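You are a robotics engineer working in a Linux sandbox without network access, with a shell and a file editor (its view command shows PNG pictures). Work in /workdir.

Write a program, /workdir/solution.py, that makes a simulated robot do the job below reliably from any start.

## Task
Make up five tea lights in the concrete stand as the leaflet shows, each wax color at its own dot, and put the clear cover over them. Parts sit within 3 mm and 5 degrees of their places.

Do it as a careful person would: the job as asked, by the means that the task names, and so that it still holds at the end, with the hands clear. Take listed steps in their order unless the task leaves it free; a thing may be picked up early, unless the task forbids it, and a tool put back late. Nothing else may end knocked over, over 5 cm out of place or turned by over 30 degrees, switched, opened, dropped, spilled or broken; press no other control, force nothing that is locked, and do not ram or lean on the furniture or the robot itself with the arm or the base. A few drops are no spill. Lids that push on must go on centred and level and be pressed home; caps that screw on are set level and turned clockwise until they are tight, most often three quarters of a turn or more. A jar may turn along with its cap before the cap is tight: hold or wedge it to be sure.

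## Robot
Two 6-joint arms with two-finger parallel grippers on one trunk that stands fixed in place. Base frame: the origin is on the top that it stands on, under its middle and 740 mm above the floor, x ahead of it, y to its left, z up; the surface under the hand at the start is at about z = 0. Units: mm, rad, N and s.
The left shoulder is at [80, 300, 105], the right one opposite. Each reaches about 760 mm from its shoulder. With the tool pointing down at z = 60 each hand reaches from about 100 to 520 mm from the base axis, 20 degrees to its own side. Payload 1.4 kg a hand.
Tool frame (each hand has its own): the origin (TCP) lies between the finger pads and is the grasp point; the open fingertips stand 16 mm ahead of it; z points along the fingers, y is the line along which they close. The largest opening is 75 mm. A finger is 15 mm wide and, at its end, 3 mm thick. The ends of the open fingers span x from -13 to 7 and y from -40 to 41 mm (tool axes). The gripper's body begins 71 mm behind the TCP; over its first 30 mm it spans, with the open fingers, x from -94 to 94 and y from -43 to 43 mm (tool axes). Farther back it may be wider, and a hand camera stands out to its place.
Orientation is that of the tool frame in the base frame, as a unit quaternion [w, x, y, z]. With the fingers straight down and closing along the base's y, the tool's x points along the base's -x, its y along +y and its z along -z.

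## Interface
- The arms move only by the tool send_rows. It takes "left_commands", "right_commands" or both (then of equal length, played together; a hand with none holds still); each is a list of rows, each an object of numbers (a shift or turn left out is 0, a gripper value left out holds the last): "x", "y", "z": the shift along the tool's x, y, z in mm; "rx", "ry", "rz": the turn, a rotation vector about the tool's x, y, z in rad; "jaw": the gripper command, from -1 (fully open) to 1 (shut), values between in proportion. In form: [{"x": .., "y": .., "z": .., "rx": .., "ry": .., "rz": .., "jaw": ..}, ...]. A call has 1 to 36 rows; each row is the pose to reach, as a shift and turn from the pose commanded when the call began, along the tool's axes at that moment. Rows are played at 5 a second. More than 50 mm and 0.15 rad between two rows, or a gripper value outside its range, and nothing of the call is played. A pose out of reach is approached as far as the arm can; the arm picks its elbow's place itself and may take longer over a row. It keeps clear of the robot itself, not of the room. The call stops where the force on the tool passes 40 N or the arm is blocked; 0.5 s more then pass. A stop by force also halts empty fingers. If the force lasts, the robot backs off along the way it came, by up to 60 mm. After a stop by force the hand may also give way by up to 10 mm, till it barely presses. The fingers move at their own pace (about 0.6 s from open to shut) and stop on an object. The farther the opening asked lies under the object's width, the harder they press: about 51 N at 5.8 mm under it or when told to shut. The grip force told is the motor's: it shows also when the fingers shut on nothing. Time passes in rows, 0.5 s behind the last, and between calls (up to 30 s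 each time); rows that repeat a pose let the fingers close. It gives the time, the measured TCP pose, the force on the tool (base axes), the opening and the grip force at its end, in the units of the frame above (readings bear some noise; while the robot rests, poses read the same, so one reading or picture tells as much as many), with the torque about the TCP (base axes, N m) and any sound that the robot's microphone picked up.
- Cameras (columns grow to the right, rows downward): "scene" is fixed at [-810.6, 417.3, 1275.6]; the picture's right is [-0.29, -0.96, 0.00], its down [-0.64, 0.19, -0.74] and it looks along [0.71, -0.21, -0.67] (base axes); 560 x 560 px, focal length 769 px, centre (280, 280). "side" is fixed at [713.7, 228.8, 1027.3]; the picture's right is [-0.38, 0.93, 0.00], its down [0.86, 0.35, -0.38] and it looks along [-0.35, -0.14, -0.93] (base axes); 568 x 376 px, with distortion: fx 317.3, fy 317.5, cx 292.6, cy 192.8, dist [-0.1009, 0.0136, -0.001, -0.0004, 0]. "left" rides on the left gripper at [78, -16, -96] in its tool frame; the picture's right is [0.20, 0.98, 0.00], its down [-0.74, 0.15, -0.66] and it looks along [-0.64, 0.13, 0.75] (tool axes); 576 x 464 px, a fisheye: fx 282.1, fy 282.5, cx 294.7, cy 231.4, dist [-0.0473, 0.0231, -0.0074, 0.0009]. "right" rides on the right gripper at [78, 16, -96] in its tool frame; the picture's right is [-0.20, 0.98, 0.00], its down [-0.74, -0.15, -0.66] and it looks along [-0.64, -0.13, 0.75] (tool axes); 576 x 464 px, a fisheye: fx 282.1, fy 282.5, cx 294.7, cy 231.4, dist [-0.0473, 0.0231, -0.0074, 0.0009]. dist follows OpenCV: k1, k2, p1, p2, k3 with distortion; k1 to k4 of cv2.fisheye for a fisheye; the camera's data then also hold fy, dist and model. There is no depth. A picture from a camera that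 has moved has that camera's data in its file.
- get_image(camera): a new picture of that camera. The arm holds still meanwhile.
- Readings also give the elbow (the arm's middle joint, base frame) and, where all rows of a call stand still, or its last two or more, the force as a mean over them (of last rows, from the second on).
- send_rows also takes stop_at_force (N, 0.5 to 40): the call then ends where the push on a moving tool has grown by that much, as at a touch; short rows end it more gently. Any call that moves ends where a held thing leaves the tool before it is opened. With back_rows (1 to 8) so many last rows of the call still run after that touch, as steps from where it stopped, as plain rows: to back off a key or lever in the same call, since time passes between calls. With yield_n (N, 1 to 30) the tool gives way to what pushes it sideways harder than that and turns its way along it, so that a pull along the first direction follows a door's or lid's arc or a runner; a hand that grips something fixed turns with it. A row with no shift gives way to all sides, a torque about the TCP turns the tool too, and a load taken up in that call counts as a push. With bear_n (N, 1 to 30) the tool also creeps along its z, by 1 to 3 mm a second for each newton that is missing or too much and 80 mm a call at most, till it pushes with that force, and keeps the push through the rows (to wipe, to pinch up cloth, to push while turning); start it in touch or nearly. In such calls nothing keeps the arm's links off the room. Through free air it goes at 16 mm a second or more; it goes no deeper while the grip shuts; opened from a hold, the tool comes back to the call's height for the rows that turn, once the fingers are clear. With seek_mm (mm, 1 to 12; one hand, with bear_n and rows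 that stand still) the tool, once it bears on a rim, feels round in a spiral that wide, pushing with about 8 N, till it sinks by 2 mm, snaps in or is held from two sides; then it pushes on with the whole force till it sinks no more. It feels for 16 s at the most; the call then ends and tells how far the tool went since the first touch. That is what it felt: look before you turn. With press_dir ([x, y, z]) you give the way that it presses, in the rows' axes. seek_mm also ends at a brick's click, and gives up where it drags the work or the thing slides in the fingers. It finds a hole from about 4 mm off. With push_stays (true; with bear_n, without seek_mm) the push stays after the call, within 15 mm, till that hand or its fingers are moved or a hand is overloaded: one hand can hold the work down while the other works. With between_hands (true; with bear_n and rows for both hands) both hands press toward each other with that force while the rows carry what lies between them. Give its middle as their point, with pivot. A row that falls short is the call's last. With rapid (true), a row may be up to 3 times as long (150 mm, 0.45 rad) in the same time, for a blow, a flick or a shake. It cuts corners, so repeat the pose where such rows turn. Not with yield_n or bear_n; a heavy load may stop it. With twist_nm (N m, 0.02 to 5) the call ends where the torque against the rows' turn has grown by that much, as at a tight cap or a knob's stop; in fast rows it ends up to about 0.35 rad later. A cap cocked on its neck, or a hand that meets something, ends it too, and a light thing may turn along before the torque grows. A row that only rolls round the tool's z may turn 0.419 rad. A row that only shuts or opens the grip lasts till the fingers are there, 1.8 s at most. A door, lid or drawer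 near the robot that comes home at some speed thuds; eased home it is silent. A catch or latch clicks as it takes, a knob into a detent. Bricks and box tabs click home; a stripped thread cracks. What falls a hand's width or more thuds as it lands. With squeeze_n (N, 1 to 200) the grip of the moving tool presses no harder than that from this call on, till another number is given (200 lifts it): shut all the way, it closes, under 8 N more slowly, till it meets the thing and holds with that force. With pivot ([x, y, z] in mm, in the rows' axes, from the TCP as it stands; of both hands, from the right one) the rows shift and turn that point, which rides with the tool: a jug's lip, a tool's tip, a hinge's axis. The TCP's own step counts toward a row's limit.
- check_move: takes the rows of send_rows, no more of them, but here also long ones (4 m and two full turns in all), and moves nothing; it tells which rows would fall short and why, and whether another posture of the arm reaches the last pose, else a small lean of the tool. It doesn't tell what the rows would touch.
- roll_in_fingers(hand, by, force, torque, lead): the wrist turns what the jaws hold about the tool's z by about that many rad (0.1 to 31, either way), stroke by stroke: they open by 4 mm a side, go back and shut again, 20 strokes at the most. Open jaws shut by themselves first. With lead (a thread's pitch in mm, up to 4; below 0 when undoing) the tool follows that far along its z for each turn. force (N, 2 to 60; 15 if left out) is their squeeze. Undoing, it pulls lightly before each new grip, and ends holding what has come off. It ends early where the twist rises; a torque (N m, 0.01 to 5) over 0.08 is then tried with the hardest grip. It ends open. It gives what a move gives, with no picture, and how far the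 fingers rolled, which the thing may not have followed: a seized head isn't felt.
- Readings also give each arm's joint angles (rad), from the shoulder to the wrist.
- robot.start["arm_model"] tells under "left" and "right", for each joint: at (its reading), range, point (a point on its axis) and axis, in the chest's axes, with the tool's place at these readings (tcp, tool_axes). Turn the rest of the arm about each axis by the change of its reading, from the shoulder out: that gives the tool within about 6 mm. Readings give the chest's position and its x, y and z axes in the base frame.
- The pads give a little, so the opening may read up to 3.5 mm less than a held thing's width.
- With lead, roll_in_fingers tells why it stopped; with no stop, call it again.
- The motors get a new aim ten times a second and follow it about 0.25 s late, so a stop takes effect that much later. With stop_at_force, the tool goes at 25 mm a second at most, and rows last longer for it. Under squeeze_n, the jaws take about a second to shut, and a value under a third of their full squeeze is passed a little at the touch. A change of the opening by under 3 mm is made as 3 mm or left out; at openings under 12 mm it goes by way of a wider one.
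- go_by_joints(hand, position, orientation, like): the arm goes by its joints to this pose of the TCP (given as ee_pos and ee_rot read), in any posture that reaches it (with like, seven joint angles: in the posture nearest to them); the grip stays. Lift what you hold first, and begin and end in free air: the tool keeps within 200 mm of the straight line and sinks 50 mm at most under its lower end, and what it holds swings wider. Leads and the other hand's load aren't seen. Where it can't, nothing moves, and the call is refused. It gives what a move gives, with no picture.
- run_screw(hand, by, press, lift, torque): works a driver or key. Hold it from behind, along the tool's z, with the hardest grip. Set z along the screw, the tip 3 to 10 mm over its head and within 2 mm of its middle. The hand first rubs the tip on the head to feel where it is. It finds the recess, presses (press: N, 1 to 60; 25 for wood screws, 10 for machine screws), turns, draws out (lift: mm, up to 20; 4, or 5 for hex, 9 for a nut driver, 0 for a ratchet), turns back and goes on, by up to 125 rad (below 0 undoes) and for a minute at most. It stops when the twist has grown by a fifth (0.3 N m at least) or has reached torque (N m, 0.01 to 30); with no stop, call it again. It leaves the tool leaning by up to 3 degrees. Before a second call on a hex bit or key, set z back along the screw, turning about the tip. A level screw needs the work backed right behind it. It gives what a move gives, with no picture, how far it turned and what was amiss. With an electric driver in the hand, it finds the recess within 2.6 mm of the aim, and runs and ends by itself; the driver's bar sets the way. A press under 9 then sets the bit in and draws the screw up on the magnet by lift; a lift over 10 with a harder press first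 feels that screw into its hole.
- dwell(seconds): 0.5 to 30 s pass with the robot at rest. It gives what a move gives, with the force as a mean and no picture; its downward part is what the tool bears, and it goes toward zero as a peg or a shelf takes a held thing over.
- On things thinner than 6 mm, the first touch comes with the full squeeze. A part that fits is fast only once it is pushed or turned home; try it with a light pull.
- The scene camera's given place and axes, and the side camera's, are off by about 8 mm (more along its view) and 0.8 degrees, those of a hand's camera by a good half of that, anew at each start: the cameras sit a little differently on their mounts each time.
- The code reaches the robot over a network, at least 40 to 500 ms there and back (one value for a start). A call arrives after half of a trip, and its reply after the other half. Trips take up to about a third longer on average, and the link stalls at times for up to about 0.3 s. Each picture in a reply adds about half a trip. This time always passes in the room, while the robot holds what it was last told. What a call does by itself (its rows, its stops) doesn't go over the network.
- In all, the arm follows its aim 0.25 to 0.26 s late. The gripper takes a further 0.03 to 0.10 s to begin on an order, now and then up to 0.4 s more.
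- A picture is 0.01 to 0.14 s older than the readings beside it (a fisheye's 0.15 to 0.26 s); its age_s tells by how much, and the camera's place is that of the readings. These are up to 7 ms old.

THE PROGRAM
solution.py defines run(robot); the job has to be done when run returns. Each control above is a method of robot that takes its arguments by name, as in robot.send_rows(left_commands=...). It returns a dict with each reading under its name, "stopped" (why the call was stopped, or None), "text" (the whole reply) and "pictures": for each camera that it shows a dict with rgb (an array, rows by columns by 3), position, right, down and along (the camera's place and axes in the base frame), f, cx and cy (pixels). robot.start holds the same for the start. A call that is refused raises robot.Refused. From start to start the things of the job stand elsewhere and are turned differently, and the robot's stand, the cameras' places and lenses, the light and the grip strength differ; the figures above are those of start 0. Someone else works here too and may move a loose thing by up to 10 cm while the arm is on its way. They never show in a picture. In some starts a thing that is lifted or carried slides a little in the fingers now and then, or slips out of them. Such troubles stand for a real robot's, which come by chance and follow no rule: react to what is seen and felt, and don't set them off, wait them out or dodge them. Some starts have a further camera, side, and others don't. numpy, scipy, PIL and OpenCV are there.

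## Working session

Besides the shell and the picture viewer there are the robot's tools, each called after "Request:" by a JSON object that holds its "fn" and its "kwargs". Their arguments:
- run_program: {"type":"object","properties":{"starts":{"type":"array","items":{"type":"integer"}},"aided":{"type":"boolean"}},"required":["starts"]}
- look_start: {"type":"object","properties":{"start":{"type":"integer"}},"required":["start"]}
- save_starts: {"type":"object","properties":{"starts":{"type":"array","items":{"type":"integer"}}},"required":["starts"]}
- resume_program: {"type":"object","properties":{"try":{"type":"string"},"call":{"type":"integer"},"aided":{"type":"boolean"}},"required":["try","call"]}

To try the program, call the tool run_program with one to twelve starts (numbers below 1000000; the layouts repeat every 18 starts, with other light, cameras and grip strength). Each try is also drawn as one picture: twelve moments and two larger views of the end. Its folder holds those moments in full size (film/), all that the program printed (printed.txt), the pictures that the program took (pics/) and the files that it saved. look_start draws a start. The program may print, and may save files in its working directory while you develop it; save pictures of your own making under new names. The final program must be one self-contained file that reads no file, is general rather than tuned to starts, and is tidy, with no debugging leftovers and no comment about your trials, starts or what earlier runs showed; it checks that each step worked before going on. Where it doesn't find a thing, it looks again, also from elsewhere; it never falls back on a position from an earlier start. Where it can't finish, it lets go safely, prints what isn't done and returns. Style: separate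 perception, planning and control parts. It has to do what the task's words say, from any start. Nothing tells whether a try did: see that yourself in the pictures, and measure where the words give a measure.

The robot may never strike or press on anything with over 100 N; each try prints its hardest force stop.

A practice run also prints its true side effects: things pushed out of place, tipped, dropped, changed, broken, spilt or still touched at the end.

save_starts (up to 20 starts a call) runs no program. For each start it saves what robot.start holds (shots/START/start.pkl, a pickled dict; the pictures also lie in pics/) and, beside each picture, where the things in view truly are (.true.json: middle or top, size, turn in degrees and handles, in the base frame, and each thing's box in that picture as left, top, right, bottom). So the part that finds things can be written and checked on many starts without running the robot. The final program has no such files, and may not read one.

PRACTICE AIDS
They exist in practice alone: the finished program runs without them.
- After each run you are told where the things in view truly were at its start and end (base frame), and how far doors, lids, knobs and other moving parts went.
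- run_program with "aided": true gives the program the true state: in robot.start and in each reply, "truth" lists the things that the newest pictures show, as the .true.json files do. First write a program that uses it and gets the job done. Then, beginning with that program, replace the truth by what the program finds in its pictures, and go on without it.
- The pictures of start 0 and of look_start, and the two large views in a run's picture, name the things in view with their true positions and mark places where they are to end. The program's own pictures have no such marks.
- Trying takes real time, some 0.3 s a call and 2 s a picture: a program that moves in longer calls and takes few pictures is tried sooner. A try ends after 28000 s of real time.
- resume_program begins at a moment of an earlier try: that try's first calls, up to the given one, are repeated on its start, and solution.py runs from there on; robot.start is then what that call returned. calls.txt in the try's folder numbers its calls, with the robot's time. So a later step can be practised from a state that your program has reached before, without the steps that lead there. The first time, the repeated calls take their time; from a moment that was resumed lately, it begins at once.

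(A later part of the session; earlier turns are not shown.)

```bash
cd /workdir && cat solution.py && cat lay.py && cat fingerfit.py && cat mont.py
```

```text
import numpy as np
from scipy.spatial.transform import Rotation as Rot
DOWN=np.diag([-1.,1,-1])
def rx(a): c,s=np.cos(a),np.sin(a); return np.array([[1,0,0],[0,c,-s],[0,s,c]])
def ry(a): c,s=np.cos(a),np.sin(a); return np.array([[c,0,s],[0,1,0],[-s,0,c]])
def rz(a): c,s=np.cos(a),np.sin(a); return np.array([[c,-s,0],[s,c,0],[0,0,1]])
def rv(v): return Rot.from_rotvec(v).as_matrix()
def logr(R): return Rot.from_matrix(R).as_rotvec()
def quat(R):
    q=Rot.from_matrix(R).as_quat(); return [float(q[3]),*map(float,q[:3])]
def pose(r,h):
    q=r[h+'_ee_rot']; return np.array(r[h+'_ee_pos']),Rot.from_quat([*q[1:],q[0]]).as_matrix()
BASE={'left':np.array([60.,300,0]),'right':np.array([60.,-300,0])}
LIM=np.array([[-2.5,2.5],[-1.5,2.03],[0.25,3.03],[-1.52,1.52],[-1.5,1.5],[-2.03,2.03]])
def fk(h,q):
    # q: yaw, shoulder, elbow, pitch, wrist yaw, roll
    R=rz(q[0]); p=BASE[h]+R@[20,0,105]
    R=R@ry(q[1]); p=p+R@[0,0,264]
    R=R@ry(q[2]); p=p+R@[-60,0,245]
    R=R@ry(q[3]); p=p+R@[0,0,74]
    R=R@rx(q[4])@rz(q[5])
    return p+R@[44,0,166.3],R
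def ik(h,p,R):
    W=p-R@[44,0,166.3]-BASE[h]
    q0=np.arctan2(W[1],W[0]); Rl=rz(-q0)@R; z=Rl[:,2]
    q4=-np.arcsin(np.clip(z[1],-1,1)); a=np.arctan2(z[0],z[2])%(2*np.pi)
    M=(ry(a)@rx(q4)).T@Rl; q5=np.arctan2(M[1,0],M[0,0])
    r=np.hypot(W[0],W[1])-20-74*np.sin(a); z=W[2]-105-74*np.cos(a)
    L2=np.hypot(245,60); d=np.hypot(r,z); c=(d*d-264**2-L2**2)/(2*264*L2)
    if abs(c)>1: return None
    e=np.arccos(c); q1=np.arctan2(r,z)-np.arctan2(L2*np.sin(e),264+L2*np.cos(e)); q2=e+np.arctan2(60,245)
    q=np.array([q0,q1,q2,a-q1-q2,q4,q5])
    return q if np.all(q>=LIM[:,0]) and np.all(q<=LIM[:,1]) else None
def tool(yaw,pitch=0.): return rz(yaw)@ry(-pitch)@DOWN
class Cam:
    def __init__(s,pic):
        s.p=np.array(pic['position'],float); R=np.array([pic['right'],pic['down'],pic['along']],float).T
        U,_,V=np.linalg.svd(R); s.R=U@V
        s.f=np.array([pic['f'],pic.get('fy',pic['f'])]); s.c=np.array([pic['cx'],pic['cy']]); s.model=pic.get('model'); s.k=np.array(pic.get('dist',[0]*5),float)
    def pc(s,X):
        if s.model=='fisheye':
            r=np.hypot(X[...,0],X[...,1])+1e-12; t=np.arctan2(r,X[...,2]); t2=t*t; k=s.k
            return X[...,:2]*((t*(1+t2*(k[0]+t2*(k[1]+t2*(k[2]+t2*k[3])))))/r)[...,None]*s.f+s.c
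        x=X[...,0]/X[...,2]; y=X[...,1]/X[...,2]; r2=x*x+y*y; k=s.k; g=1+r2*(k[0]+r2*(k[1]+r2*k[4]))
        return np.stack([x*g+2*k[2]*x*y+k[3]*(r2+2*x*x),y*g+k[2]*(r2+2*y*y)+2*k[3]*x*y],-1)*s.f+s.c
    def proj(s,P): return s.pc((np.asarray(P,float)-s.p)@s.R)
    def ray(s,uv):
        m=(np.asarray(uv,float)-s.c)/s.f
        if s.model=='fisheye':
            td=np.hypot(m[...,0],m[...,1])+1e-12; t=td.copy(); k=s.k
            for _ in range(8):
                t2=t*t; t=td/(1+t2*(k[0]+t2*(k[1]+t2*(k[2]+t2*k[3]))))
            d=np.concatenate([m*(np.sin(t)/td)[...,None],np.cos(t)[...,None]],-1)
        else:
            x=m.copy()
            for _ in range(10):
                d=np.concatenate([x,np.ones_like(x[...,:1])],-1); x=x+m-(s.pc(d)-s.c)/s.f
            d=np.concatenate([x,np.ones_like(x[...,:1])],-1); d/=np.linalg.norm(d,axis=-1,keepdims=True)
        return d@s.R.T
    def hit(s,uv,z):
        d=s.ray(uv); return s.p+d*((z-s.p[2])/d[...,2])[...,None]
import pickle
def run(robot):
    log=[]; rng=np.random.default_rng(0); h='left'; S={}
    def gbj(p,R):
        S['p'],S['R']=np.array(p,float),R
        r=robot.go_by_joints(hand=h,position=list(map(float,p)),orientation=quat(R)); log.append(('gbj',S['p'],R,r)); return r
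    def rows(tag,L,jaw=None,**k):
        cs=[]
        for p,R in L:
            d=S['R'].T@(p-S['p']); w=logr(S['R'].T@R); c=dict(zip(('x','y','z','rx','ry','rz'),map(float,np.r_[d,w])))
            if jaw is not None: c['jaw']=jaw
            cs.append(c)
        r=robot.send_rows(left_commands=cs,**k); S['p'],S['R']=L[-1]; log.append((tag,S['p'],S['R'],r)); return r
    R0=tool(-0.3,0.1); p0=np.array([390,190,90.]); gbj(p0,R0); q0=ik(h,p0,R0)
    for k in range(40):
        rows('step',[fk(h,q0+rng.uniform(-1,1,6)*0.012)])
    q=q0.copy()
    for k in range(30):
        q=q+(0.0015 if (k//10)%2==0 else -0.0015)
        rows('ramp',[fk(h,q)])
    for k in range(15):
        q=q0+rng.uniform(-1,1,6)*0.012
        rows('dither',[fk(h,q+a) for a in (0.008,-0.006,0.004,-0.003,0.002,0)])
    for k in range(10):
        rows('hold',[fk(h,q)]*3)
    pics=[]
    for p,R in (([420,230,60],tool(-0.8,0)),([400,215,60],tool(-0.85,0)),([430,170,70],tool(-2.2,0)),([380,160,70],tool(0.8,0))):
        if ik(h,np.array(p,float),R) is None: continue
        gbj([S['p'][0],S['p'][1],110],S['R']);gbj([p[0],p[1],110],R); rows("down",[(np.array([p[0],p[1],85.]),R),(np.array(p,float),R)])
        for jaw in (-1,-.5,0,.5,1,-1):
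            r=rows('jaw',[(S['p'],S['R'])]*2,jaw=jaw); pics.append((r,robot.get_image(camera=h)))
    pickle.dump((log,pics),open('log.pkl','wb'))
import pickle, json, glob, numpy as np
def truth(s):
    th={}
    for f in glob.glob(f'shots/{s}/pics/*.true.json'):
        for t in json.load(open(f))['things']:
            th[(t['name'],tuple(t['centre']) if 'centre' in t else None)]=t
    return list(th.values())
if __name__=='__main__':
  names=set()
  for s in range(18):
    d=pickle.load(open(f'shots/{s}/start.pkl','rb'))
    print(s,'L',d['left_ee_pos'],d['left_ee_rot'],'R',d['right_ee_pos'],d['right_ee_rot'], list(d['pictures']), 'scene',d['pictures']['scene']['position'],d['pictures']['scene']['f'])
    T=truth(s)
    for t in T: names.add(t['name'])
    for key in ['stand','cover','cup','wick','wax']:
        print('    ',key,[(t['name'][:2] if key=='wax' else '',*[int(v) for v in t['centre'][:2]], *([t['yaw'],t['size']] if key in('stand','cover') else [])) for t in T if key in t['name']])
  print(names)
from base import *
import pickle,cv2,copy
from scipy.optimize import least_squares
from scipy.ndimage import gaussian_filter1d
np.set_printoptions(precision=1,suppress=True,linewidth=170)
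def toolcam(r,pic,h):
    c=Cam(pic); p,R=pose(r,h); c.p=R.T@(c.p-p); c.R=R.T@c.R; return c
log,pics=pickle.load(open('runs/005_start2/log.pkl','rb'))
L=pickle.load(open('runs/004_start2/log.pkl','rb'))
c0=toolcam(L[0]['r'],L[0]['im']['pictures']['left'],'left')
pairs={'tipin':((213.3,188),(359,210)),'tipout':((208,186),(364.5,210)),'bend':((185,218),(384,245)),'bend2':((108,291),(434,313)),'baseout':((101,308),(445,346)),'basein':((151,323),(409,350)),'in1':((213.5,200),(353.5,224))}
V={}
for k,(a,b) in pairs.items():
    o=least_squares(lambda x:np.r_[c0.proj([x[0],-x[1]-37.5+x[3],x[2]])-a,c0.proj([x[0],x[1]+37.5+x[3],x[2]])-b,(x[3]+3)*.3],[0,0,0,0]); V[k]=o.x[:3]; print(k,o.x,o.fun)
far=c0.p+c0.ray(np.array([190.,362]))*((-40.5-c0.p[1])/c0.ray(np.array([190.,362]))[1]); print('far',far)
V0=np.array([[far[0],0,far[2]],V["in1"],V["tipin"],V["tipout"],V["bend"],[0,25,-46],V["baseout"]])
views=[]; groups={}
for s in range(18):
    d=pickle.load(open(f'shots/{s}/start.pkl','rb'))
    for h in('left','right'):
        g=groups.setdefault((s,h),len(groups)); views.append((g,toolcam(d,d['pictures'][h],h),d['pictures'][h]['rgb'],d[h+'_opening']))
for r,im in pics:
    if r['left_opening']>10: views.append((groups[2,'left'],toolcam(r,im['pictures']['left'],'left'),im['pictures']['left']['rgb'],r['left_opening']))
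def samples(V,op):
    P=[];T=[]
    for sg in(-1,1):
        W=(V+[0,op/2,0])*[1,sg,1]
        for i,(n,a,b) in enumerate([(14,.3,.97),(3,.2,.8),(1,.5,.5),(8,.15,.9),(14,.05,.95),(3,.2,.8)]):
            t=np.linspace(a,b,n)[:,None]; P.append(W[i]+t*(W[i+1]-W[i])); T.append(np.tile((W[i+1]-W[i])*sg,(n,1)))
    return np.vstack(P),np.vstack(T)
def cm(c,x):
    c=copy.copy(c); c.R=rv(x[3:])@c.R; c.p=rv(x[3:])@c.p+x[:3]; return c
def normals(c,P,T):
    uv=c.proj(P); t=c.proj(P+T*1e-3)-uv; n=np.stack([t[:,1],-t[:,0]],1); return uv,n/np.linalg.norm(n,axis=1,keepdims=True)
def prof(img,uv,n,half):
    s=np.arange(-half-1,half+1.01,.25); S=(uv[:,None]+s[None,:,None]*n[:,None]).astype(np.float32)
    return s[4:-4],gaussian_filter1d(cv2.remap(img,S[...,0],S[...,1],cv2.INTER_CUBIC),2.5,axis=1,order=1)[:,4:-4]*4
imgs=[np.log(v[2].astype(np.float32).mean(2)+10) for v in views]
X=np.zeros((len(groups),6)); V=V0.copy()
uv,n=normals(c0,*samples(V,75)); print('normal check',uv[0],n[0])
for (g,c,_,op),img in list(zip(views,imgs))[:36]:
    P,T=samples(V,op); gy,gx=np.gradient(cv2.GaussianBlur(img,(0,0),1.3)); best=(-9,0)
    for dz in np.arange(-12,13,3.):
        x=np.zeros(6); x[:3]=c.R[:,2]*dz; uv,n=normals(cm(c,x),P,T)
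        du=np.stack(np.meshgrid(np.arange(-24,25),np.arange(-24,25)),-1).reshape(-1,1,2); S=(uv+du).round().astype(int)
        sc=np.clip(gx[S[...,1],S[...,0]]*n[:,0]+gy[S[...,1],S[...,0]]*n[:,1],-.02,.1).mean(1); k=sc.argmax()
        if sc[k]>best[0]: best=(sc[k],uv+du[k])
    X[g]=least_squares(lambda x:np.r_[(cm(c,x).proj(P)-best[1]).ravel(),x[3:]*1000],np.zeros(6)).x
for it,half in enumerate((3,2.5,2,1.5)):
    obs=[]
    for (g,c,_,op),img in zip(views,imgs):
        uv,n=normals(cm(c,X[g]),*samples(V,op)); s,G=prof(img,uv,n,half); k=np.clip(G.argmax(1),1,len(s)-2); i=np.arange(len(k)); a,b,cc=G[i,k-1],G[i,k],G[i,k+1]
        ok=(b>=a)&(b>=cc)&(b>.08); d=s[k]+np.clip(.125*(a-cc)/(a-2*b+cc-1e-9),-.3,.3); obs.append((uv+d[:,None]*n,n,ok))
    def res(z):
        V=z[:21].reshape(7,3); X=z[21:].reshape(-1,6)
        return np.concatenate([((cm(c,X[g]).proj(samples(V,op)[0])-u)*n).sum(1)*ok/.4 for (g,c,_,op),(u,n,ok) in zip(views,obs)]+[(X/[3,3,3,.006,.006,.006]).ravel(),(V-V0).ravel()/5,X.mean(0)/[.1,.1,.1,.0003,.0003,.0003]])
    z=np.r_[V.ravel(),X.ravel()]; nd=len(views)*86
    for _ in range(2):
        r=res(z); J=np.array([(res(z+1e-5*e)-r)/1e-5 for e in np.eye(len(z))]).T; w=np.ones(len(r)); w[:nd]=1/(1+r[:nd]**2)
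        z=z-np.linalg.solve(J.T@(J*w[:,None]),J.T@(r*w))
    V=z[:21].reshape(7,3); X=z[21:].reshape(-1,6); r=res(z)[:nd]; print(np.median(np.abs(r[r!=0]))*.4,(r!=0).mean())
print(V); print(X[:,:3].std(0),np.degrees(X[:,3:].std(0))); print(X[groups[2,'left']],X[groups[9,'left']])
print((r.reshape(-1,86)*.4).mean(0))
import sys, cv2, numpy as np
def mont(files, out, cols=3, scale=1.0):
    ims=[cv2.imread(f) for f in files]
    ims=[cv2.resize(i,None,fx=scale,fy=scale,interpolation=cv2.INTER_CUBIC) for i in ims if i is not None]
    h=max(i.shape[0] for i in ims); w=max(i.shape[1] for i in ims)
    rows=(len(ims)+cols-1)//cols
    M=np.zeros((rows*h,cols*w,3),np.uint8)
    for k,i in enumerate(ims):
        r,c=divmod(k,cols); M[r*h:r*h+i.shape[0],c*w:c*w+i.shape[1]]=i
    cv2.imwrite(out,M)
if __name__=='__main__':
    mont(sys.argv[4:],sys.argv[1],int(sys.argv[2]),float(sys.argv[3]))
```

View /workdir/start0/pics/000_scene.png

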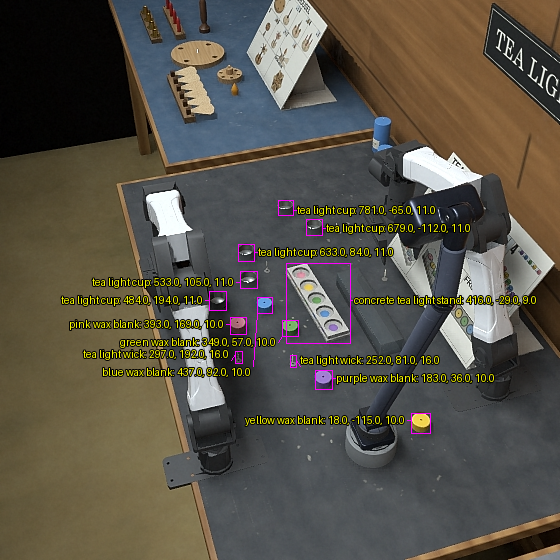

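```bash
cd /workdir && python lay.py | cut -c1-260 | head -120; cat ba1.py; cat calib0.py
```

```text
0 L [398.2, 296.6, 114.5] [-0.01, -0.001, 1.0, -0.002] R [386.5, -220.8, 123.4] [-0.014, -0.001, 1.0, -0.001] ['scene', 'right', 'left', 'side'] scene [-810.6  417.3 1275.6] 769.3
     stand [('', 416, -29, -176.0, [252.0, 58.0, 18.0])]
     cover []
     cup [('', 484, 194), ('', 533, 105), ('', 781, -65), ('', 633, 84), ('', 679, -112)]
     wick [('', 657, -168), ('', 561, 50), ('', 446, -216), ('', 297, 192), ('', 252, 81)]
     wax [('pi', 393, 169), ('ye', 18, -115), ('gr', 349, 57), ('bl', 437, 92), ('pu', 183, 36)]
1 L [393.8, 296.9, 118.2] [-0.02, -0.001, 1.0, -0.002] R [299.4, -243.3, 125.8] [-0.01, 0.0, 1.0, -0.001] ['scene', 'right', 'left', 'side'] scene [-306.2  230.   600. ] 490.0
     stand [('', 311, -53, 180.0, [252.0, 58.0, 18.0])]
     cover []
     cup [('', 647, -128), ('', 639, 158), ('', 752, -117), ('', 513, -6), ('', 417, 51)]
     wick [('', 565, 48), ('', 325, 225), ('', 616, 34), ('', 222, 107), ('', 268, -216)]
     wax [('pi', 232, 194), ('ye', 230, 55), ('gr', 135, -105), ('bl', 329, 127), ('pu', 105, 61)]
2 L [397.0, 296.3, 115.8] [-0.012, 0.0, 1.0, -0.003] R [305.2, -297.2, 123.9] [-0.015, 0.003, 1.0, 0.001] ['scene', 'right', 'left', 'side'] scene [ 917.2 1198.4  811.1] 769.3
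     stand [('', 389, 176, -136.0, [252.0, 58.0, 18.0])]
     cover []
     cup [('', 640, 392), ('', 339, 343), ('', 686, 288), ('', 416, 311), ('', 440, 501)]
     wick [('', 336, 274), ('', 605, 196), ('', 281, 172), ('', 252, 298), ('', 184, 9)]
     wax [('pi', 217, 245), ('ye', 198, 86), ('gr', 295, -76), ('bl', 250, -31), ('pu', 168, -116)]
3 L [393.6, 296.6, 111.4] [-0.019, 0.0, 1.0, -0.002] R [396.4, -296.9, 119.1] [-0.02, 0.003, 1.0, 0.001] ['scene', 'right', 'left', 'side'] scene [633.5 917.2 698.7] 571.0
     stand [('', 303, 215, -87.0, [252.0, 58.0, 18.0])]
     cover []
     cup [('', 176, 373), ('', 249, 660), ('', 432, 590), ('', 200, 79), ('', 322, 436)]
     wick [('', 145, 92), ('', 403, 164), ('', 367, 30), ('', 214, 32), ('', 178, 305)]
     wax [('pi', 514, -8), ('ye', 462, -215), ('gr', 271, 39), ('bl', 162, -23), ('pu', 522, 214)]
4 L [397.2, 296.2, 115.3] [-0.013, 0.001, 1.0, -0.003] R [305.7, -297.4, 123.8] [-0.015, 0.001, 1.0, 0.002] ['scene', 'right', 'left', 'side'] scene [-240.9 -163.5  858.8] 615.3
     stand [('', 399, 169, -136.0, [252.0, 58.0, 18.0])]
     cover []
     cup [('', 298, 224), ('', 558, 317), ('', 648, 525), ('', 754, 239), ('', 660, 225)]
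     wick [('', 246, 161), ('', 620, 268), ('', 248, -120), ('', 254, 292), ('', 212, -69)]
     wax [('pi', 478, 36), ('ye', 258, -181), ('gr', 175, 70), ('bl', 367, 324), ('pu', 261, -31)]
5 L [398.4, 296.3, 107.4] [-0.01, 0.0, 1.0, -0.003] R [304.4, -296.7, 178.1] [0.236, 0.005, 0.972, 0.002] ['scene', 'right', 'left', 'side'] scene [-562.6  106.9 1106.1] 629.4
     stand [('', 316, 163, 48.0, [252.0, 58.0, 18.0])]
     cover [('', 360, 86, -135.0, [252.0, 58.0, 42.0])]
     cup [('', 640, 247), ('', 350, 343), ('', 401, 389), ('', 491, 445), ('', 552, 297)]
     wick [('', 458, 100), ('', 295, 252), ('', 38, 137), ('', 167, 3)]
     wax [('pi', 228, 256), ('ye', 126, 126), ('gr', 243, -91), ('bl', 209, -33), ('pu', 151, 50)]
6 L [398.7, 296.1, 114.1] [-0.011, 0.0, 1.0, -0.003] R [384.8, -221.7, 120.0] [-0.024, 0.0, 1.0, -0.004] ['scene', 'right', 'left', 'side'] scene [906.9 157.7 862.5] 604.0
     stand [('', 410, -30, 173.0, [252.0, 58.0, 18.0])]
     cover []
     cup [('', 741, -58), ('', 633, 130), ('', 690, -187), ('', 476, 129), ('', 554, 120)]
     wick [('', 380, 154), ('', 524, -113), ('', 261, -177), ('', 167, -46), ('', 271, -132)]
     wax [('pi', 239, -7), ('ye', 200, -147), ('gr', 112, -68), ('bl', 299, 111), ('pu', 372, 75)]
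7 L [393.4, 296.5, 117.1] [-0.02, 0.0, 1.0, -0.002] R [305.2, -296.7, 123.7] [-0.015, -0.003, 1.0, 0.003] ['scene', 'right', 'left', 'side'] scene [-181.  -274.3  776.8] 587.7
     stand [('', 399, 181, -138.0, [252.0, 58.0, 18.0])]
     cover []
     cup [('', 452, 4), ('', 313, 377), ('', 752, 222), ('', 403, 302), ('', 552, 386)]
     wick [('', 251, 270), ('', 224, 81), ('', 532, 106), ('', 335, -49), ('', 337, 277)]
     wax [('pi', 320, -101), ('ye', 229, -212), ('gr', 234, -30), ('bl', 120, 154), ('pu', 167, 46)]
8 L [393.8, 296.3, 116.2] [-0.019, 0.0, 1.0, -0.002] R [396.1, -296.8, 122.9] [-0.014, 0.001, 1.0, 0.002] ['scene', 'right', 'left', 'side'] scene [-147.9  402.3  825.8] 498.7
     stand [('', 333, -30, -178.0, [252.0, 58.0, 18.0])]
     cover []
     cup [('', 324, 89), ('', 556, -21), ('', 723, 102), ('', 557, 49), ('', 621, 28)]
     wick [('', 273, 47), ('', 486, 63), ('', 266, -210), ('', 122, 41), ('', 459, -86)]
     wax [('pi', 29, -84), ('ye', 196, 195), ('gr', 98, -137), ('bl', 111, -76), ('pu', 178, 92)]
9 L [397.3, 296.4, 116.5] [-0.011, 0.0, 1.0, -0.003] R [306.6, -297.2, 123.7] [-0.011, 0.0, 1.0, 0.002] ['scene', 'right', 'left', 'side'] scene [-290.1 -245.2  746. ] 660.2
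     stand [('', 425, 179, -137.0, [252.0, 58.0, 18.0])]
     cover []
     cup [('', 305, 317), ('', 667, 403), ('', 383, 404), ('', 403, 312), ('', 578, 311)]
     wick [('', 533, 518), ('', 260, 166), ('', 209, 173), ('', 232, 214), ('', 327, -21)]
     wax [('pi', 232, -18), ('ye', 80, -83), ('gr', 275, -101), ('bl', 323, -226), ('pu', 349, 245)]
10 L [396.8, 296.7, 115.9] [-0.013, 0.0, 1.0, -0.003] R [299.1, -242.9, 123.9] [-0.014, 0.0, 1.0, 0.0] ['scene', 'right', 'left', 'side'] scene [-130.2  -97.2  874.2] 578.5
     stand [('', 378, 222, -136.0, [252.0, 58.0, 18.0])]
     cover []
     cup [('', 397, 403), ('', 526, 332), ('', 603, 484), ('', 397, 517), ('', 659, 397)]
     wick [('', 654, 199), ('', 492, 377), ('', 144, -58), ('', 201, -67), ('', 145, 203)]
     wax [('pi', 217, 21), ('ye', 145, 5), ('gr', 325, -25), ('bl', 319, 337), ('pu', 89, 85)]
11 L [398.4, 296.6, 111.5] [-0.01, 0.0, 1.0, -0.002] R [386.8, -221.0, 118.9] [-0.02, -0.001, 1.0, -0.003] ['scene', 'right', 'left', 'side'] scene [1137.4  374.5  602.9] 500.8
     stand [('', 397, -58, -179.0, [252.0, 58.0, 18.0])]
     cover [('', 400, -145, 178.0, [252.0, 58.0, 42.0])]
     cup [('', 338, 21), ('', 447, 76), ('', 759, 96), ('', 766, -20), ('', 613, -63)]
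     wick [('', 693, -103), ('', 271, 57), ('', 675, 51), ('', 217, -163)]
     wax [('pi', 182, -7), ('ye', 265, 188), ('gr', 158, -72), ('bl', 594, 56), ('pu', 76, -70)]
12 L [397.6, 296.4, 116.2] [-0.011, 0.0, 1.0, -0.003] R [300.1, -242.5, 123.6] [-0.01, 0.0, 1.0, 0.001] ['scene', 'right', 'left', 'side'] scene [   3.2 -456.2 1216.9] 769.3
     stand [('', 347, 231, -123.0, [252.0, 58.0, 18.0])]
     cover []
     cup [('', 397, 137), ('', 496, 520), ('', 236, 308), ('', 273, 376), ('', 385, 501)]
     wick [('', 616, 317), ('', 521, 311), ('', 186, 128), ('', 327, 88), ('', 89, 175)]
     wax [('pi', 229, 91), ('ye', 301, -41), ('gr', 184, 221), ('bl', 136, 258), ('pu', 195, -41)]
13 L [397.1, 297.0, 110.1] [-0.012, -0.001, 1.0, -0.001] R [396.9, -296.5, 118.5] [-0.019, 0.0, 1.0, 0.002] ['scene', 'right', 'left', 'side'] scene [-192.8 -299.7  909.1] 613.6
     stand [('', 344, 200, -90.0, [252.0, 58.0, 18.0])]
     cover []
     cup [('', 228, 282), ('', 275, 212), ('', 410, 652), ('', 154, 464), ('', 340, 461)]
     wick [('', 414, 326), ('', 398, 487), ('', 271, 91), ('', 187, 154), ('', 452, 190)]
     wax [('pi', 479, -152), ('ye', 221, 50), ('gr', 291, -257), ('bl', 160, 288), ('pu', 325, -130)]
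14 L [397.9, 296.4, 110.7] [-0.011, 0.001, 1.0, -0.003] R [387.2, -220.6, 118.7] [-0.018, -0.001, 1.0, -0.002] ['scene', 'right', 'left', 'side'] scene [ 497.6 1065.7  699.6] 598.5
     stand [('', 370, 199, -135.0, [252.0, 58.0, 18.0])]
     cover []
     cup [('', 319, 299), ('', 571, 388), ('', 608, 589), ('', 467, 423), ('', 636, 332)]
     wick [('', 152, 39), ('', 703, 349), ('', 615, 167), ('', 181, 118), ('', 227, 174)]
     wax [('pi', 221, 5), ('ye', 425, -12), ('gr', 269, 60), ('bl', 310, -141), ('pu', 533, 99)]
15 L [398.1, 296.7, 122.6] [-0.01, 0.001, 1.0, -0.002] R [308.8, -297.1, 180.1] [0.246, 0.003, 0.969, 0.003] ['scene', 'right', 'left', 'side'] scene [-778.2   10.9  819.5] 649.3
     stand [('', 388, 209, -137.0, [252.0, 58.0, 18.0])]
     cover []
     cup [('', 658, 351), ('', 333, 389), ('', 421, 363), ('', 664, 530), ('', 567, 324)]
     wick [('', 316, 500), ('', 220, 136), ('', 503, 338), ('', 176, -56), ('', 336, -12)]
     wax [('pi', 240, -26), ('ye', 241, 239), ('gr', 290, 53), ('bl', 294, 324), ('pu', 136, 156)]
16 L [397.1, 296.5, 109.8] [-0.013, 0.0, 1.0, -0.003] R [396.9, -297.4, 118.2] [-0.019, -0.001, 1.0, 0.0] ['scene', 'right', 'left', 'side'] scene [ 51.3 452.9 848.7] 526.7
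     stand [('', 349, -17, -94.0, [252.0, 58.0, 18.0])]
     cover []
     cup [('', 321, 322), ('', 297, 159), ('', 391, 314), ('', 87, 108), ('', 154, 43)]
     wick [('', 448, -126), ('', 192, 330), ('', 276, 73), ('', 510, -107), ('', 167, -68)]
     wax [('pi', 363, -247), ('ye', 540, -257), ('gr', 118, -34), ('bl', 435, -285), ('pu', 288, -276)]
17 L [398.0, 296.9, 122.4] [-0.011, -0.001, 1.0, -0.002] R [307.1, -297.2, 292.6] [0.245, 0.0, 0.97, 0.003] ['scene', 'right', 'left', 'side'] scene [ 412.9 1037.5  842.3] 502.5
     stand [('', 367, 229, -143.0, [252.0, 58.0, 18.0])]
     cover [('', 484, 179, -135.0, [252.0, 58.0, 42.0])]
     cup [('', 351, 375), ('', 507, 495), ('', 678, 225), ('', 665, 517), ('', 652, 422)]
     wick [('', 545, 358), ('', 215, 220)]
     wax [('pi', 159, 14), ('ye', 336, 58), ('gr', 174, 149), ('bl', 204, 286), ('pu', 220, -41)]
{'leaflet', 'tea light wick', 'yellow wax blank', 'blue wax blank', 'pink wax blank', 'clear dust cover', 'purple wax blank', 'green wax blank', 'tea light cup', 'concrete tea light stand'}
from ba0 import *
from scipy.ndimage import map_coordinates, gaussian_filter1d
from scipy.sparse import lil_matrix
def gripmask(L):
    S=np.array([e['im']['pictures']['left']['rgb'].mean(2) for e in L])
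    m=(np.percentile(S,85,axis=0)<62).astype(np.uint8)
    m=cv2.morphologyEx(m,cv2.MORPH_CLOSE,np.ones((9,9),np.uint8))
    return cv2.dilate(m,np.ones((9,9),np.uint8))>0
def edges(img,mask,cam,P,N,half=3.5):
    uv=cam.proj(P); T=np.cross(N,[0,0,1.]); t=cam.proj(P+T*.1)-uv; n=np.stack([t[:,1],-t[:,0]],1); n/=np.linalg.norm(n,axis=1,keepdims=True)
    s=np.arange(-half-1,half+1.01,.25); S=uv[:,None]+s[None,:,None]*n[:,None]
    ok=(S[...,0].min(1)>1)&(S[...,1].min(1)>1)&(S[...,0].max(1)<574)&(S[...,1].max(1)<462)
    ok&=~mask[np.clip(S[...,1],0,463).astype(int),np.clip(S[...,0],0,575).astype(int)].any(1)
    V=cv2.remap(img,S[...,0].astype(np.float32),S[...,1].astype(np.float32),cv2.INTER_CUBIC)
    G=np.linalg.norm(gaussian_filter1d(V,2.5,axis=1,order=1),axis=2)[:,4:-4]*4; s=s[4:-4]
    k=G.argmax(1); ok&=(k>0)&(k<len(s)-1)&(G.max(1)>6); k=np.clip(k,1,len(s)-2); i=np.arange(len(k))
    a,b,c=G[i,k-1],G[i,k],G[i,k+1]; d=s[k]+.25*.5*(a-c)/(a-2*b+c-1e-9)
    return (uv+d[:,None]*n)[ok]
def ring(c,r,n=40):
    a=np.arange(n)*2*np.pi/n; N=np.stack([np.cos(a),np.sin(a),0*a],1); return c+r*N,N
def main(path):
  L=pickle.load(open(path,'rb')); truth=L[0]['r']['truth']; P=landmarks(truth); mask=gripmask(L)
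  st=[t for t in truth if 'stand' in t['name']][0]; wax=[t for t in truth if 'wax' in t['name']]
  V=[]
  for k,e in enumerate(L):
    pic=e['im']['pictures']['left']; cam=Cam(pic); o=solve(cam,pic['rgb'],P)
    if o is None or sum(P[i][2]=='w' for i in o[2])<1 or sum(P[i][2]=='d' for i in o[2])<2: continue
    V.append(dict(k=k,cam0=cam,cam=o[0],img=pic['rgb'].astype(np.float32),e=e))
  # g: pitch, zd, rd, rp, hl, hw, rw, rh, f scale, dcx, dcy, rwb ; stand x,y,yaw ; wax xy
  g=np.r_[48,10,11,21.5,123.5,26.5,18,2.3,1,0,0,18,st['centre'][:2],np.radians(st['yaw']),np.ravel([w['centre'][:2] for w in wax])]; g0=g.copy()
  def curves(g):
    R=rz(g[14]); c=np.r_[g[12:14],0]; C=[]
    for k in range(5):
        C.append(('c',c+R@[(k-2)*g[0],0,g[1]],g[2],'dot')); C.append(('c',c+R@[(k-2)*g[0],0,18],g[3],'pocket'))
    for sg in(-1,1):
        C.append(('l',c+R@[0,sg*g[5],18],R@[0,sg,0],120,'side')); C.append(('l',c+R@[sg*g[4],0,18],R@[sg,0,0],23,'end'))
    for i in range(len(wax)):
        w=g[15+2*i:17+2*i]; C+=[('c',np.r_[w,20],g[6],'waxtop'),('c',np.r_[w,20],g[7],'hole'),('c',np.r_[w,0],g[11],'waxbot')]
    return C
  def mk(v,x,g):
    c=copy.copy(v['cam0']); c.p=c.p+x[:3]; c.R=rv(x[3:])@c.R; c.f=c.f*g[8]; c.c=c.c+g[9:11]; return c
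  X=np.array([np.r_[v['cam'].p-v['cam0'].p,logr(v['cam'].R@v['cam0'].R.T)] for v in V])
  for it,half in enumerate((4,2.5,1.5,1.5)):
    C=curves(g)
    for v,x in zip(V,X):
        cam=mk(v,x,g); v['obs']=[]
        for j,cu in enumerate(C):
            if np.linalg.norm(cu[1]-cam.p)>420: continue
            if cu[0]=='c':
                Q,N=ring(cu[1],cu[2],12 if cu[3]=='hole' else 32); view=(cam.p-Q); f=(view*N).sum(1)/view[:,2]
                keep={'dot':f<0.7,'pocket':f<-0.15,'waxtop':f<-0.1,'hole':f<9,'waxbot':f>0.25}[cu[3]]
                if cu[3]=='hole' and np.linalg.norm(cu[1]-cam.p)>260: continue
            else:
                t=np.cross(cu[2],[0,0,1.]); Q=cu[1]+np.linspace(-cu[3],cu[3],int(cu[3]/3)+3)[:,None]*t; N=np.tile(cu[2],(len(Q),1)); view=cam.p-Q; f=(view*N).sum(1)/view[:,2]; keep=(f<-0.4)|(f>0.3)
            if keep.sum()<2: continue
            uv=edges(v['img'],mask,cam,Q[keep],N[keep],half)
            if len(uv)>2: v['obs'].append((j,uv))
    def resv(v,x,g,C):
        cam=mk(v,x,g); out=[]
        D=cam.ray(np.concatenate([u for _,u in v['obs']])); i=0
        for j,uv in v['obs']:
            cu=C[j]; d=D[i:i+len(uv)]; i+=len(uv); t=(cu[1][2]-cam.p[2])/d[:,2]; H=cam.p+d*t[:,None]-cu[1]
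            if cu[0]=='c': r=np.linalg.norm(H,axis=1); e=r-cu[2]; N=H/r[:,None]
            else: e=H@cu[2]; N=np.tile(cu[2],(len(d),1))
            m=np.cross(np.cross(N,[0,0,1.]),d); m/=np.linalg.norm(m,axis=1,keepdims=True)
            out.append(e*np.abs((m*N).sum(1))*282/t)
        return np.concatenate(out)
    def res(z):
        g=z[:len(g0)]; C=curves(g)
        return np.concatenate([resv(v,z[len(g0)+6*i:len(g0)+6*i+6],g,C) for i,v in enumerate(V)]+[(g[12:]-g0[12:])*np.r_[1,1,57,np.ones(len(g0)-15)]])
    ns=[sum(len(u) for _,u in v['obs']) for v in V]; J=lil_matrix((sum(ns)+len(g0)-12,len(g0)+6*len(V)),dtype=int); J[:,:len(g0)]=1; a=0
    for i,n in enumerate(ns): J[a:a+n,len(g0)+6*i:len(g0)+6*i+6]=1; a+=n
    z=np.r_[g,X.ravel()]
    from scipy.optimize._numdiff import approx_derivative, group_columns
    J=J.tocsr(); grp=group_columns(J)
    for _ in range(5):
        r=res(z); A=approx_derivative(res,z,sparsity=(J,grp),method='2-point',f0=r).toarray(); w=1/(1+(r/0.4)**2); w[-(len(g0)-12):]=1
        z=z-np.linalg.solve(A.T@(A*w[:,None])+1e-6*np.eye(len(z)),A.T@(r*w))
    g=z[:len(g0)]; X=z[len(g0):].reshape(-1,6); r=res(z)
    print(len(r),'mad',np.median(np.abs(r)).round(3),dict(zip('pitch zd rd rp hl hw rw rh fs cx cy rwb'.split(),g[:12].round(3).tolist())),g[12:]-g0[12:])
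  pickle.dump([dict(k=v['k'],x=x,cam0=v['cam0'],r={k:w for k,w in v['e']['r'].items() if k!='truth'},p=v['e']['p'],R=v['e']['R']) for v,x in zip(V,X)],open(path.replace('log','poses'),'wb'))
main(sys.argv[1])
from base import *
import pickle,sys
from scipy.optimize import least_squares
np.set_printoptions(precision=2,suppress=True,linewidth=170)
def frames(h,q):
    R=rz(q[0]); p0=BASE[h].copy(); F=[(p0,np.array([0,0,1.]))]; p=BASE[h]+R@[20,0,105]; F.append((p,R[:,1]))
    R=R@ry(q[1]); p=p+R@[0,0,264]; F.append((p,R[:,1]))
    R=R@ry(q[2]); p=p+R@[-60,0,245]; F.append((p,R[:,1]))
    R=R@ry(q[3]); p=p+R@[0,0,74]; F.append((p,R[:,0]))
    R=R@rx(q[4])@rz(q[5]); F.append((p,R[:,2]))
    return F,p+R@[44,0,166.3],R
def grav(h,q):
    F,t,R=frames(h,q); M=[(1.5,(F[1][0]+F[2][0])/2,1),(1.0,(F[2][0]+F[3][0])/2,2),(.47,F[3][0],3),(.4,F[4][0],4),(.6,F[5][0]+R@[0,0,70],5)]
    return np.array([sum(m*np.cross(c-F[j][0],[0,0,-9.81e-3])@F[j][1] for m,c,l in M if l>=j) for j in range(6)])
for run in sys.argv[1:]:
  Ps=pickle.load(open(f'runs/{run}/poses.pkl','rb')); h='left'
  D=[]
  for v in Ps:
    p,R=pose(v['r'],h); c=v['cam0']; q=ik(h,p,R)
    if q is None: continue
    D.append((q,R.T@(c.p-p),R.T@c.R,c.p+v['x'][:3],rv(v['x'][3:])@c.R,grav(h,q),q-ik(h,v['p'],v['R'])))
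  for mode in range(4):
    def res(x):
        o=[]
        for q,t,Rc,pt,Rt,g,dq in D:
            qq=q+np.radians(x[:6]+(x[12:18]*g if mode>0 else 0)+(x[18:24]*np.tanh(dq/.002) if mode==2 else 0)+(x[18:24]*(q-q.mean()*0-np.mean([d[0] for d in D],0)) if mode==3 else 0))
            p,R=fk(h,qq); pc=p+R@(t+x[6:9]); Rm=R@rv(np.radians(x[9:12]))@Rc
            dR=Rt@Rm.T; ctr=np.array([400,180,10.])
            o.append(np.r_[pt+dR@(ctr-pc)-ctr,np.degrees(logr(dR))*3])
        return np.r_[np.ravel(o),x[:6]/2,x[6:9]/4,x[9:12]/.5,x[12:]/2]
    o=least_squares(res,np.zeros(24),loss='soft_l1'); r=res(o.x)[:6*len(D)].reshape(-1,6)/[1,1,1,3,3,3]
    print(run,mode,len(D),'rms',np.sqrt((r**2).mean(0)),'off',o.x[:6],'mount',o.x[6:12],'sag',o.x[12:18],'x',o.x[18:])
    if mode==1: print(r[:14])
```

```bash
cd /workdir && python calib0.py 004_start2 004_start9 | grep -v '^ *\[' ; python fingerfit.py | tail -12 | cut -c1-200 | head -9; python - <<'E'
import pickle
log,pics=pickle.load(open('/workdir/runs/005_start2/log.pkl','rb'))
print(log[3][3]['text'])
print(pics[0][1]['text'])
print({k:v for k,v in pics[0][1]['pictures']['left'].items() if k!='rgb'})
L=pickle.load(open('/workdir/runs/004_start2/log.pkl','rb'))
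for t in L[0]['im'].get('truth',[]): print(t)
E
```

```text
004_start2 0 20 rms [1.35 1.16 0.47 0.72 0.87 0.19] off [ 0.12 -0.51  0.82 -0.54 -0.68 -0.93] mount [ 6.89  2.28 -5.94 -0.74 -0.31 -0.14] sag [0. 0. 0. 0. 0. 0.] x [0. 0. 0. 0. 0. 0.]
004_start2 1 20 rms [0.54 1.06 0.43 0.72 0.83 0.18] off [ 0.21 -0.76  0.1  -0.02 -0.58 -0.82] mount [ 6.57  2.33 -3.14 -0.88 -0.29 -0.13] sag [0.   0.04 0.03 1.4  0.58 0.  ] x [0. 0. 0. 0. 0. 0.]
004_start2 2 20 rms [0.45 0.7  0.38 0.74 0.83 0.12] off [ 0.25 -0.77  0.31 -0.07 -0.57 -0.78] mount [ 6.36  2.07 -3.48 -0.89 -0.31 -0.12] sag [ 0.    0.04 -0.    1.35  1.39 -0.  ] x [ 0.18  0.02 -0.01 -0.02 -0.    0.09]
004_start2 3 20 rms [0.43 0.78 0.39 0.72 0.84 0.14] off [ 0.24 -0.41 -0.18 -0.31 -0.63 -0.81] mount [ 6.27  2.19 -4.31 -0.82 -0.3  -0.13] sag [-0.   -0.03  0.15  1.38  0.07  0.  ] x [-0.68  0.67  0.08  0.47 -0.33 -0.16]
004_start9 0 29 rms [1.03 1.01 0.49 0.26 0.25 0.17] off [-0.1  -0.01 -0.02  0.15 -0.81 -1.62] mount [-2.27  0.46 -9.7  -0.32  0.14 -0.09] sag [0. 0. 0. 0. 0. 0.] x [0. 0. 0. 0. 0. 0.]
004_start9 1 29 rms [0.54 0.96 0.46 0.26 0.18 0.17] off [-0.08 -0.2  -1.4   0.38 -0.76 -1.59] mount [-2.61  0.51 -7.92 -0.37  0.15 -0.1 ] sag [0.   0.01 0.23 0.78 0.63 0.  ] x [0. 0. 0. 0. 0. 0.]
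004_start9 2 29 rms [0.48 0.72 0.49 0.25 0.17 0.11] off [-0.08 -0.27 -1.17  0.33 -0.74 -1.58] mount [-2.84  0.43 -8.16 -0.4   0.14 -0.09] sag [-0.    0.02  0.2   0.81  0.9   0.  ] x [0.15 0.03 0.03 0.04 0.03 0.07]
004_start9 3 29 rms [0.49 0.69 0.46 0.26 0.18 0.15] off [-0.05 -0.14 -1.61  0.2  -0.78 -1.58] mount [-2.87  0.4  -8.66 -0.35  0.14 -0.09] sag [-0.    0.    0.31  0.85  0.14  0.  ] x [-0.63  0.19  0.09  0.31 -0.32 -0.12]
[[-71.8   3.5 -55.6]
 [ -7.5  -0.2  15.9]
 [  3.4   0.3  17.4]
 [  4.9   2.6  17.8]
 [  5.    7.5 -10. ]
 [  4.5  23.9 -48. ]
 [  0.6  27.4 -56.5]]
[3.9 3.2 4.4] [0.3 0.3 0.3]
[ 4.5  3.2 -3.4 -0.   0.   0. ] [-4.  -0.2 -7.2 -0.  -0.   0. ]
clock: 3.6
left_ee_pos: [391.0, 191.0, 91.0]
left_ee_rot: [0.05, 0.147, 0.988, -0.012]
left_wrist_force: [7.6, -2.8, 2.6]
left_moment: [0.07, 0.1, -0.01]
left_opening: 75.1
left_gripper_force: 0.0
left_joint angles: [0.312, 0.37, 0.0, 1.508, 1.161, 1.564, 0.017]
left_elbow: [169.8, 264.1, 350.9]
right_ee_pos: [305.2, -297.0, 123.9]
right_ee_rot: [-0.015, 0.002, 1.0, 0.001]
right_wrist_force: [0.2, -0.3, 0.0]
right_moment: [0.02, 0.0, 0.0]
right_opening: 75.1
right_gripper_force: 0.1
right_joint angles: [0.009, 0.091, 0.0, 1.74, 1.34, 1.569, 0.012]
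right_elbow: [103.8, -300.0, 368.0]
left joints allow a turn about the tool's z of: [2.094, -2.094]
chest position: [-0.0, -0.1, 104.9]
chest axes: [[1.0, 0.0, 0.0], [0.0, 1.0, 0.0], [0.0, 0.0, 1.0]]
taken
{'position': array([353.5, 273.1, 158.4]), 'right': array([0.5605, 0.8282, 0.0056]), 'down': array([ 0.6216, -0.4252,  0.6579]), 'along': array([ 0.5472, -0.3652, -0.7532]), 'f': 282.1, 'cx': 294.7, 'cy': 231.4, 'fy': 282.5, 'dist': array([-0.0473,  0.0231, -0.0074,  0.0009]), 'model': 'fisheye', 'age_s': 0.223}
{'name': 'concrete tea light stand', 'centre': [389.0, 176.0, 9.0], 'size': [252.0, 58.0, 18.0], 'yaw': -136.0, 'tilt': 0, 'foot_top_z': [0.0, 18.0]}
{'name': 'tea light cup', 'centre': [640.0, 392.0, 11.0], 'size': [41.0, 41.0, 22.0], 'yaw': -82.0, 'tilt': 0, 'foot_top_z': [0.0, 22.0]}
{'name': 'tea light cup', 'centre': [339.0, 343.0, 11.0], 'size': [41.0, 41.0, 22.0], 'yaw': 24.0, 'tilt': 0, 'foot_top_z': [0.0, 22.0]}
{'name': 'tea light cup', 'centre': [686.0, 288.0, 11.0], 'size': [41.0, 41.0, 22.0], 'yaw': -132.0, 'tilt': 0, 'foot_top_z': [0.0, 22.0]}
{'name': 'tea light cup', 'centre': [416.0, 311.0, 11.0], 'size': [41.0, 41.0, 22.0], 'yaw': -20.0, 'tilt': 0, 'foot_top_z': [0.0, 22.0]}
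{'name': 'tea light cup', 'centre': [440.0, 501.0, 11.0], 'size': [41.0, 41.0, 22.0], 'yaw': -42.0, 'tilt': 0, 'foot_top_z': [0.0, 22.0]}
{'name': 'tea light wick', 'centre': [336.0, 274.0, 16.0], 'size': [14.0, 14.0, 31.0], 'yaw': 134.0, 'tilt': 0, 'foot_top_z': [0.0, 31.0]}
{'name': 'tea light wick', 'centre': [605.0, 196.0, 16.0], 'size': [14.0, 14.0, 31.0], 'yaw': 3.0, 'tilt': 0, 'foot_top_z': [0.0, 31.0]}
{'name': 'tea light wick', 'centre': [281.0, 172.0, 16.0], 'size': [14.0, 14.0, 31.0], 'yaw': 179.0, 'tilt': 0, 'foot_top_z': [0.0, 31.0]}
{'name': 'tea light wick', 'centre': [252.0, 298.0, 16.0], 'size': [14.0, 14.0, 31.0], 'yaw': 3.0, 'tilt': 0, 'foot_top_z': [0.0, 31.0]}
{'name': 'tea light wick', 'centre': [184.0, 9.0, 16.0], 'size': [14.0, 14.0, 31.0], 'yaw': -173.0, 'tilt': 0, 'foot_top_z': [0.0, 31.0]}
{'name': 'pink wax blank', 'centre': [217.0, 245.0, 10.0], 'size': [36.0, 36.0, 20.0], 'yaw': 141.0, 'tilt': 0, 'foot_top_z': [0.0, 20.0]}
{'name': 'yellow wax blank', 'centre': [198.0, 86.0, 10.0], 'size': [36.0, 36.0, 20.0], 'yaw': -162.0, 'tilt': 0, 'foot_top_z': [0.0, 20.0]}
{'name': 'green wax blank', 'centre': [295.0, -76.0, 10.0], 'size': [36.0, 36.0, 20.0], 'yaw': 136.0, 'tilt': 0, 'foot_top_z': [0.0, 20.0]}
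{'name': 'blue wax blank', 'centre': [250.0, -31.0, 10.0], 'size': [36.0, 36.0, 20.0], 'yaw': 153.0, 'tilt': 0, 'foot_top_z': [0.0, 20.0]}
{'name': 'purple wax blank', 'centre': [168.0, -116.0, 10.0], 'size': [36.0, 36.0, 20.0], 'yaw': 40.0, 'tilt': 0, 'foot_top_z': [0.0, 20.0]}
```

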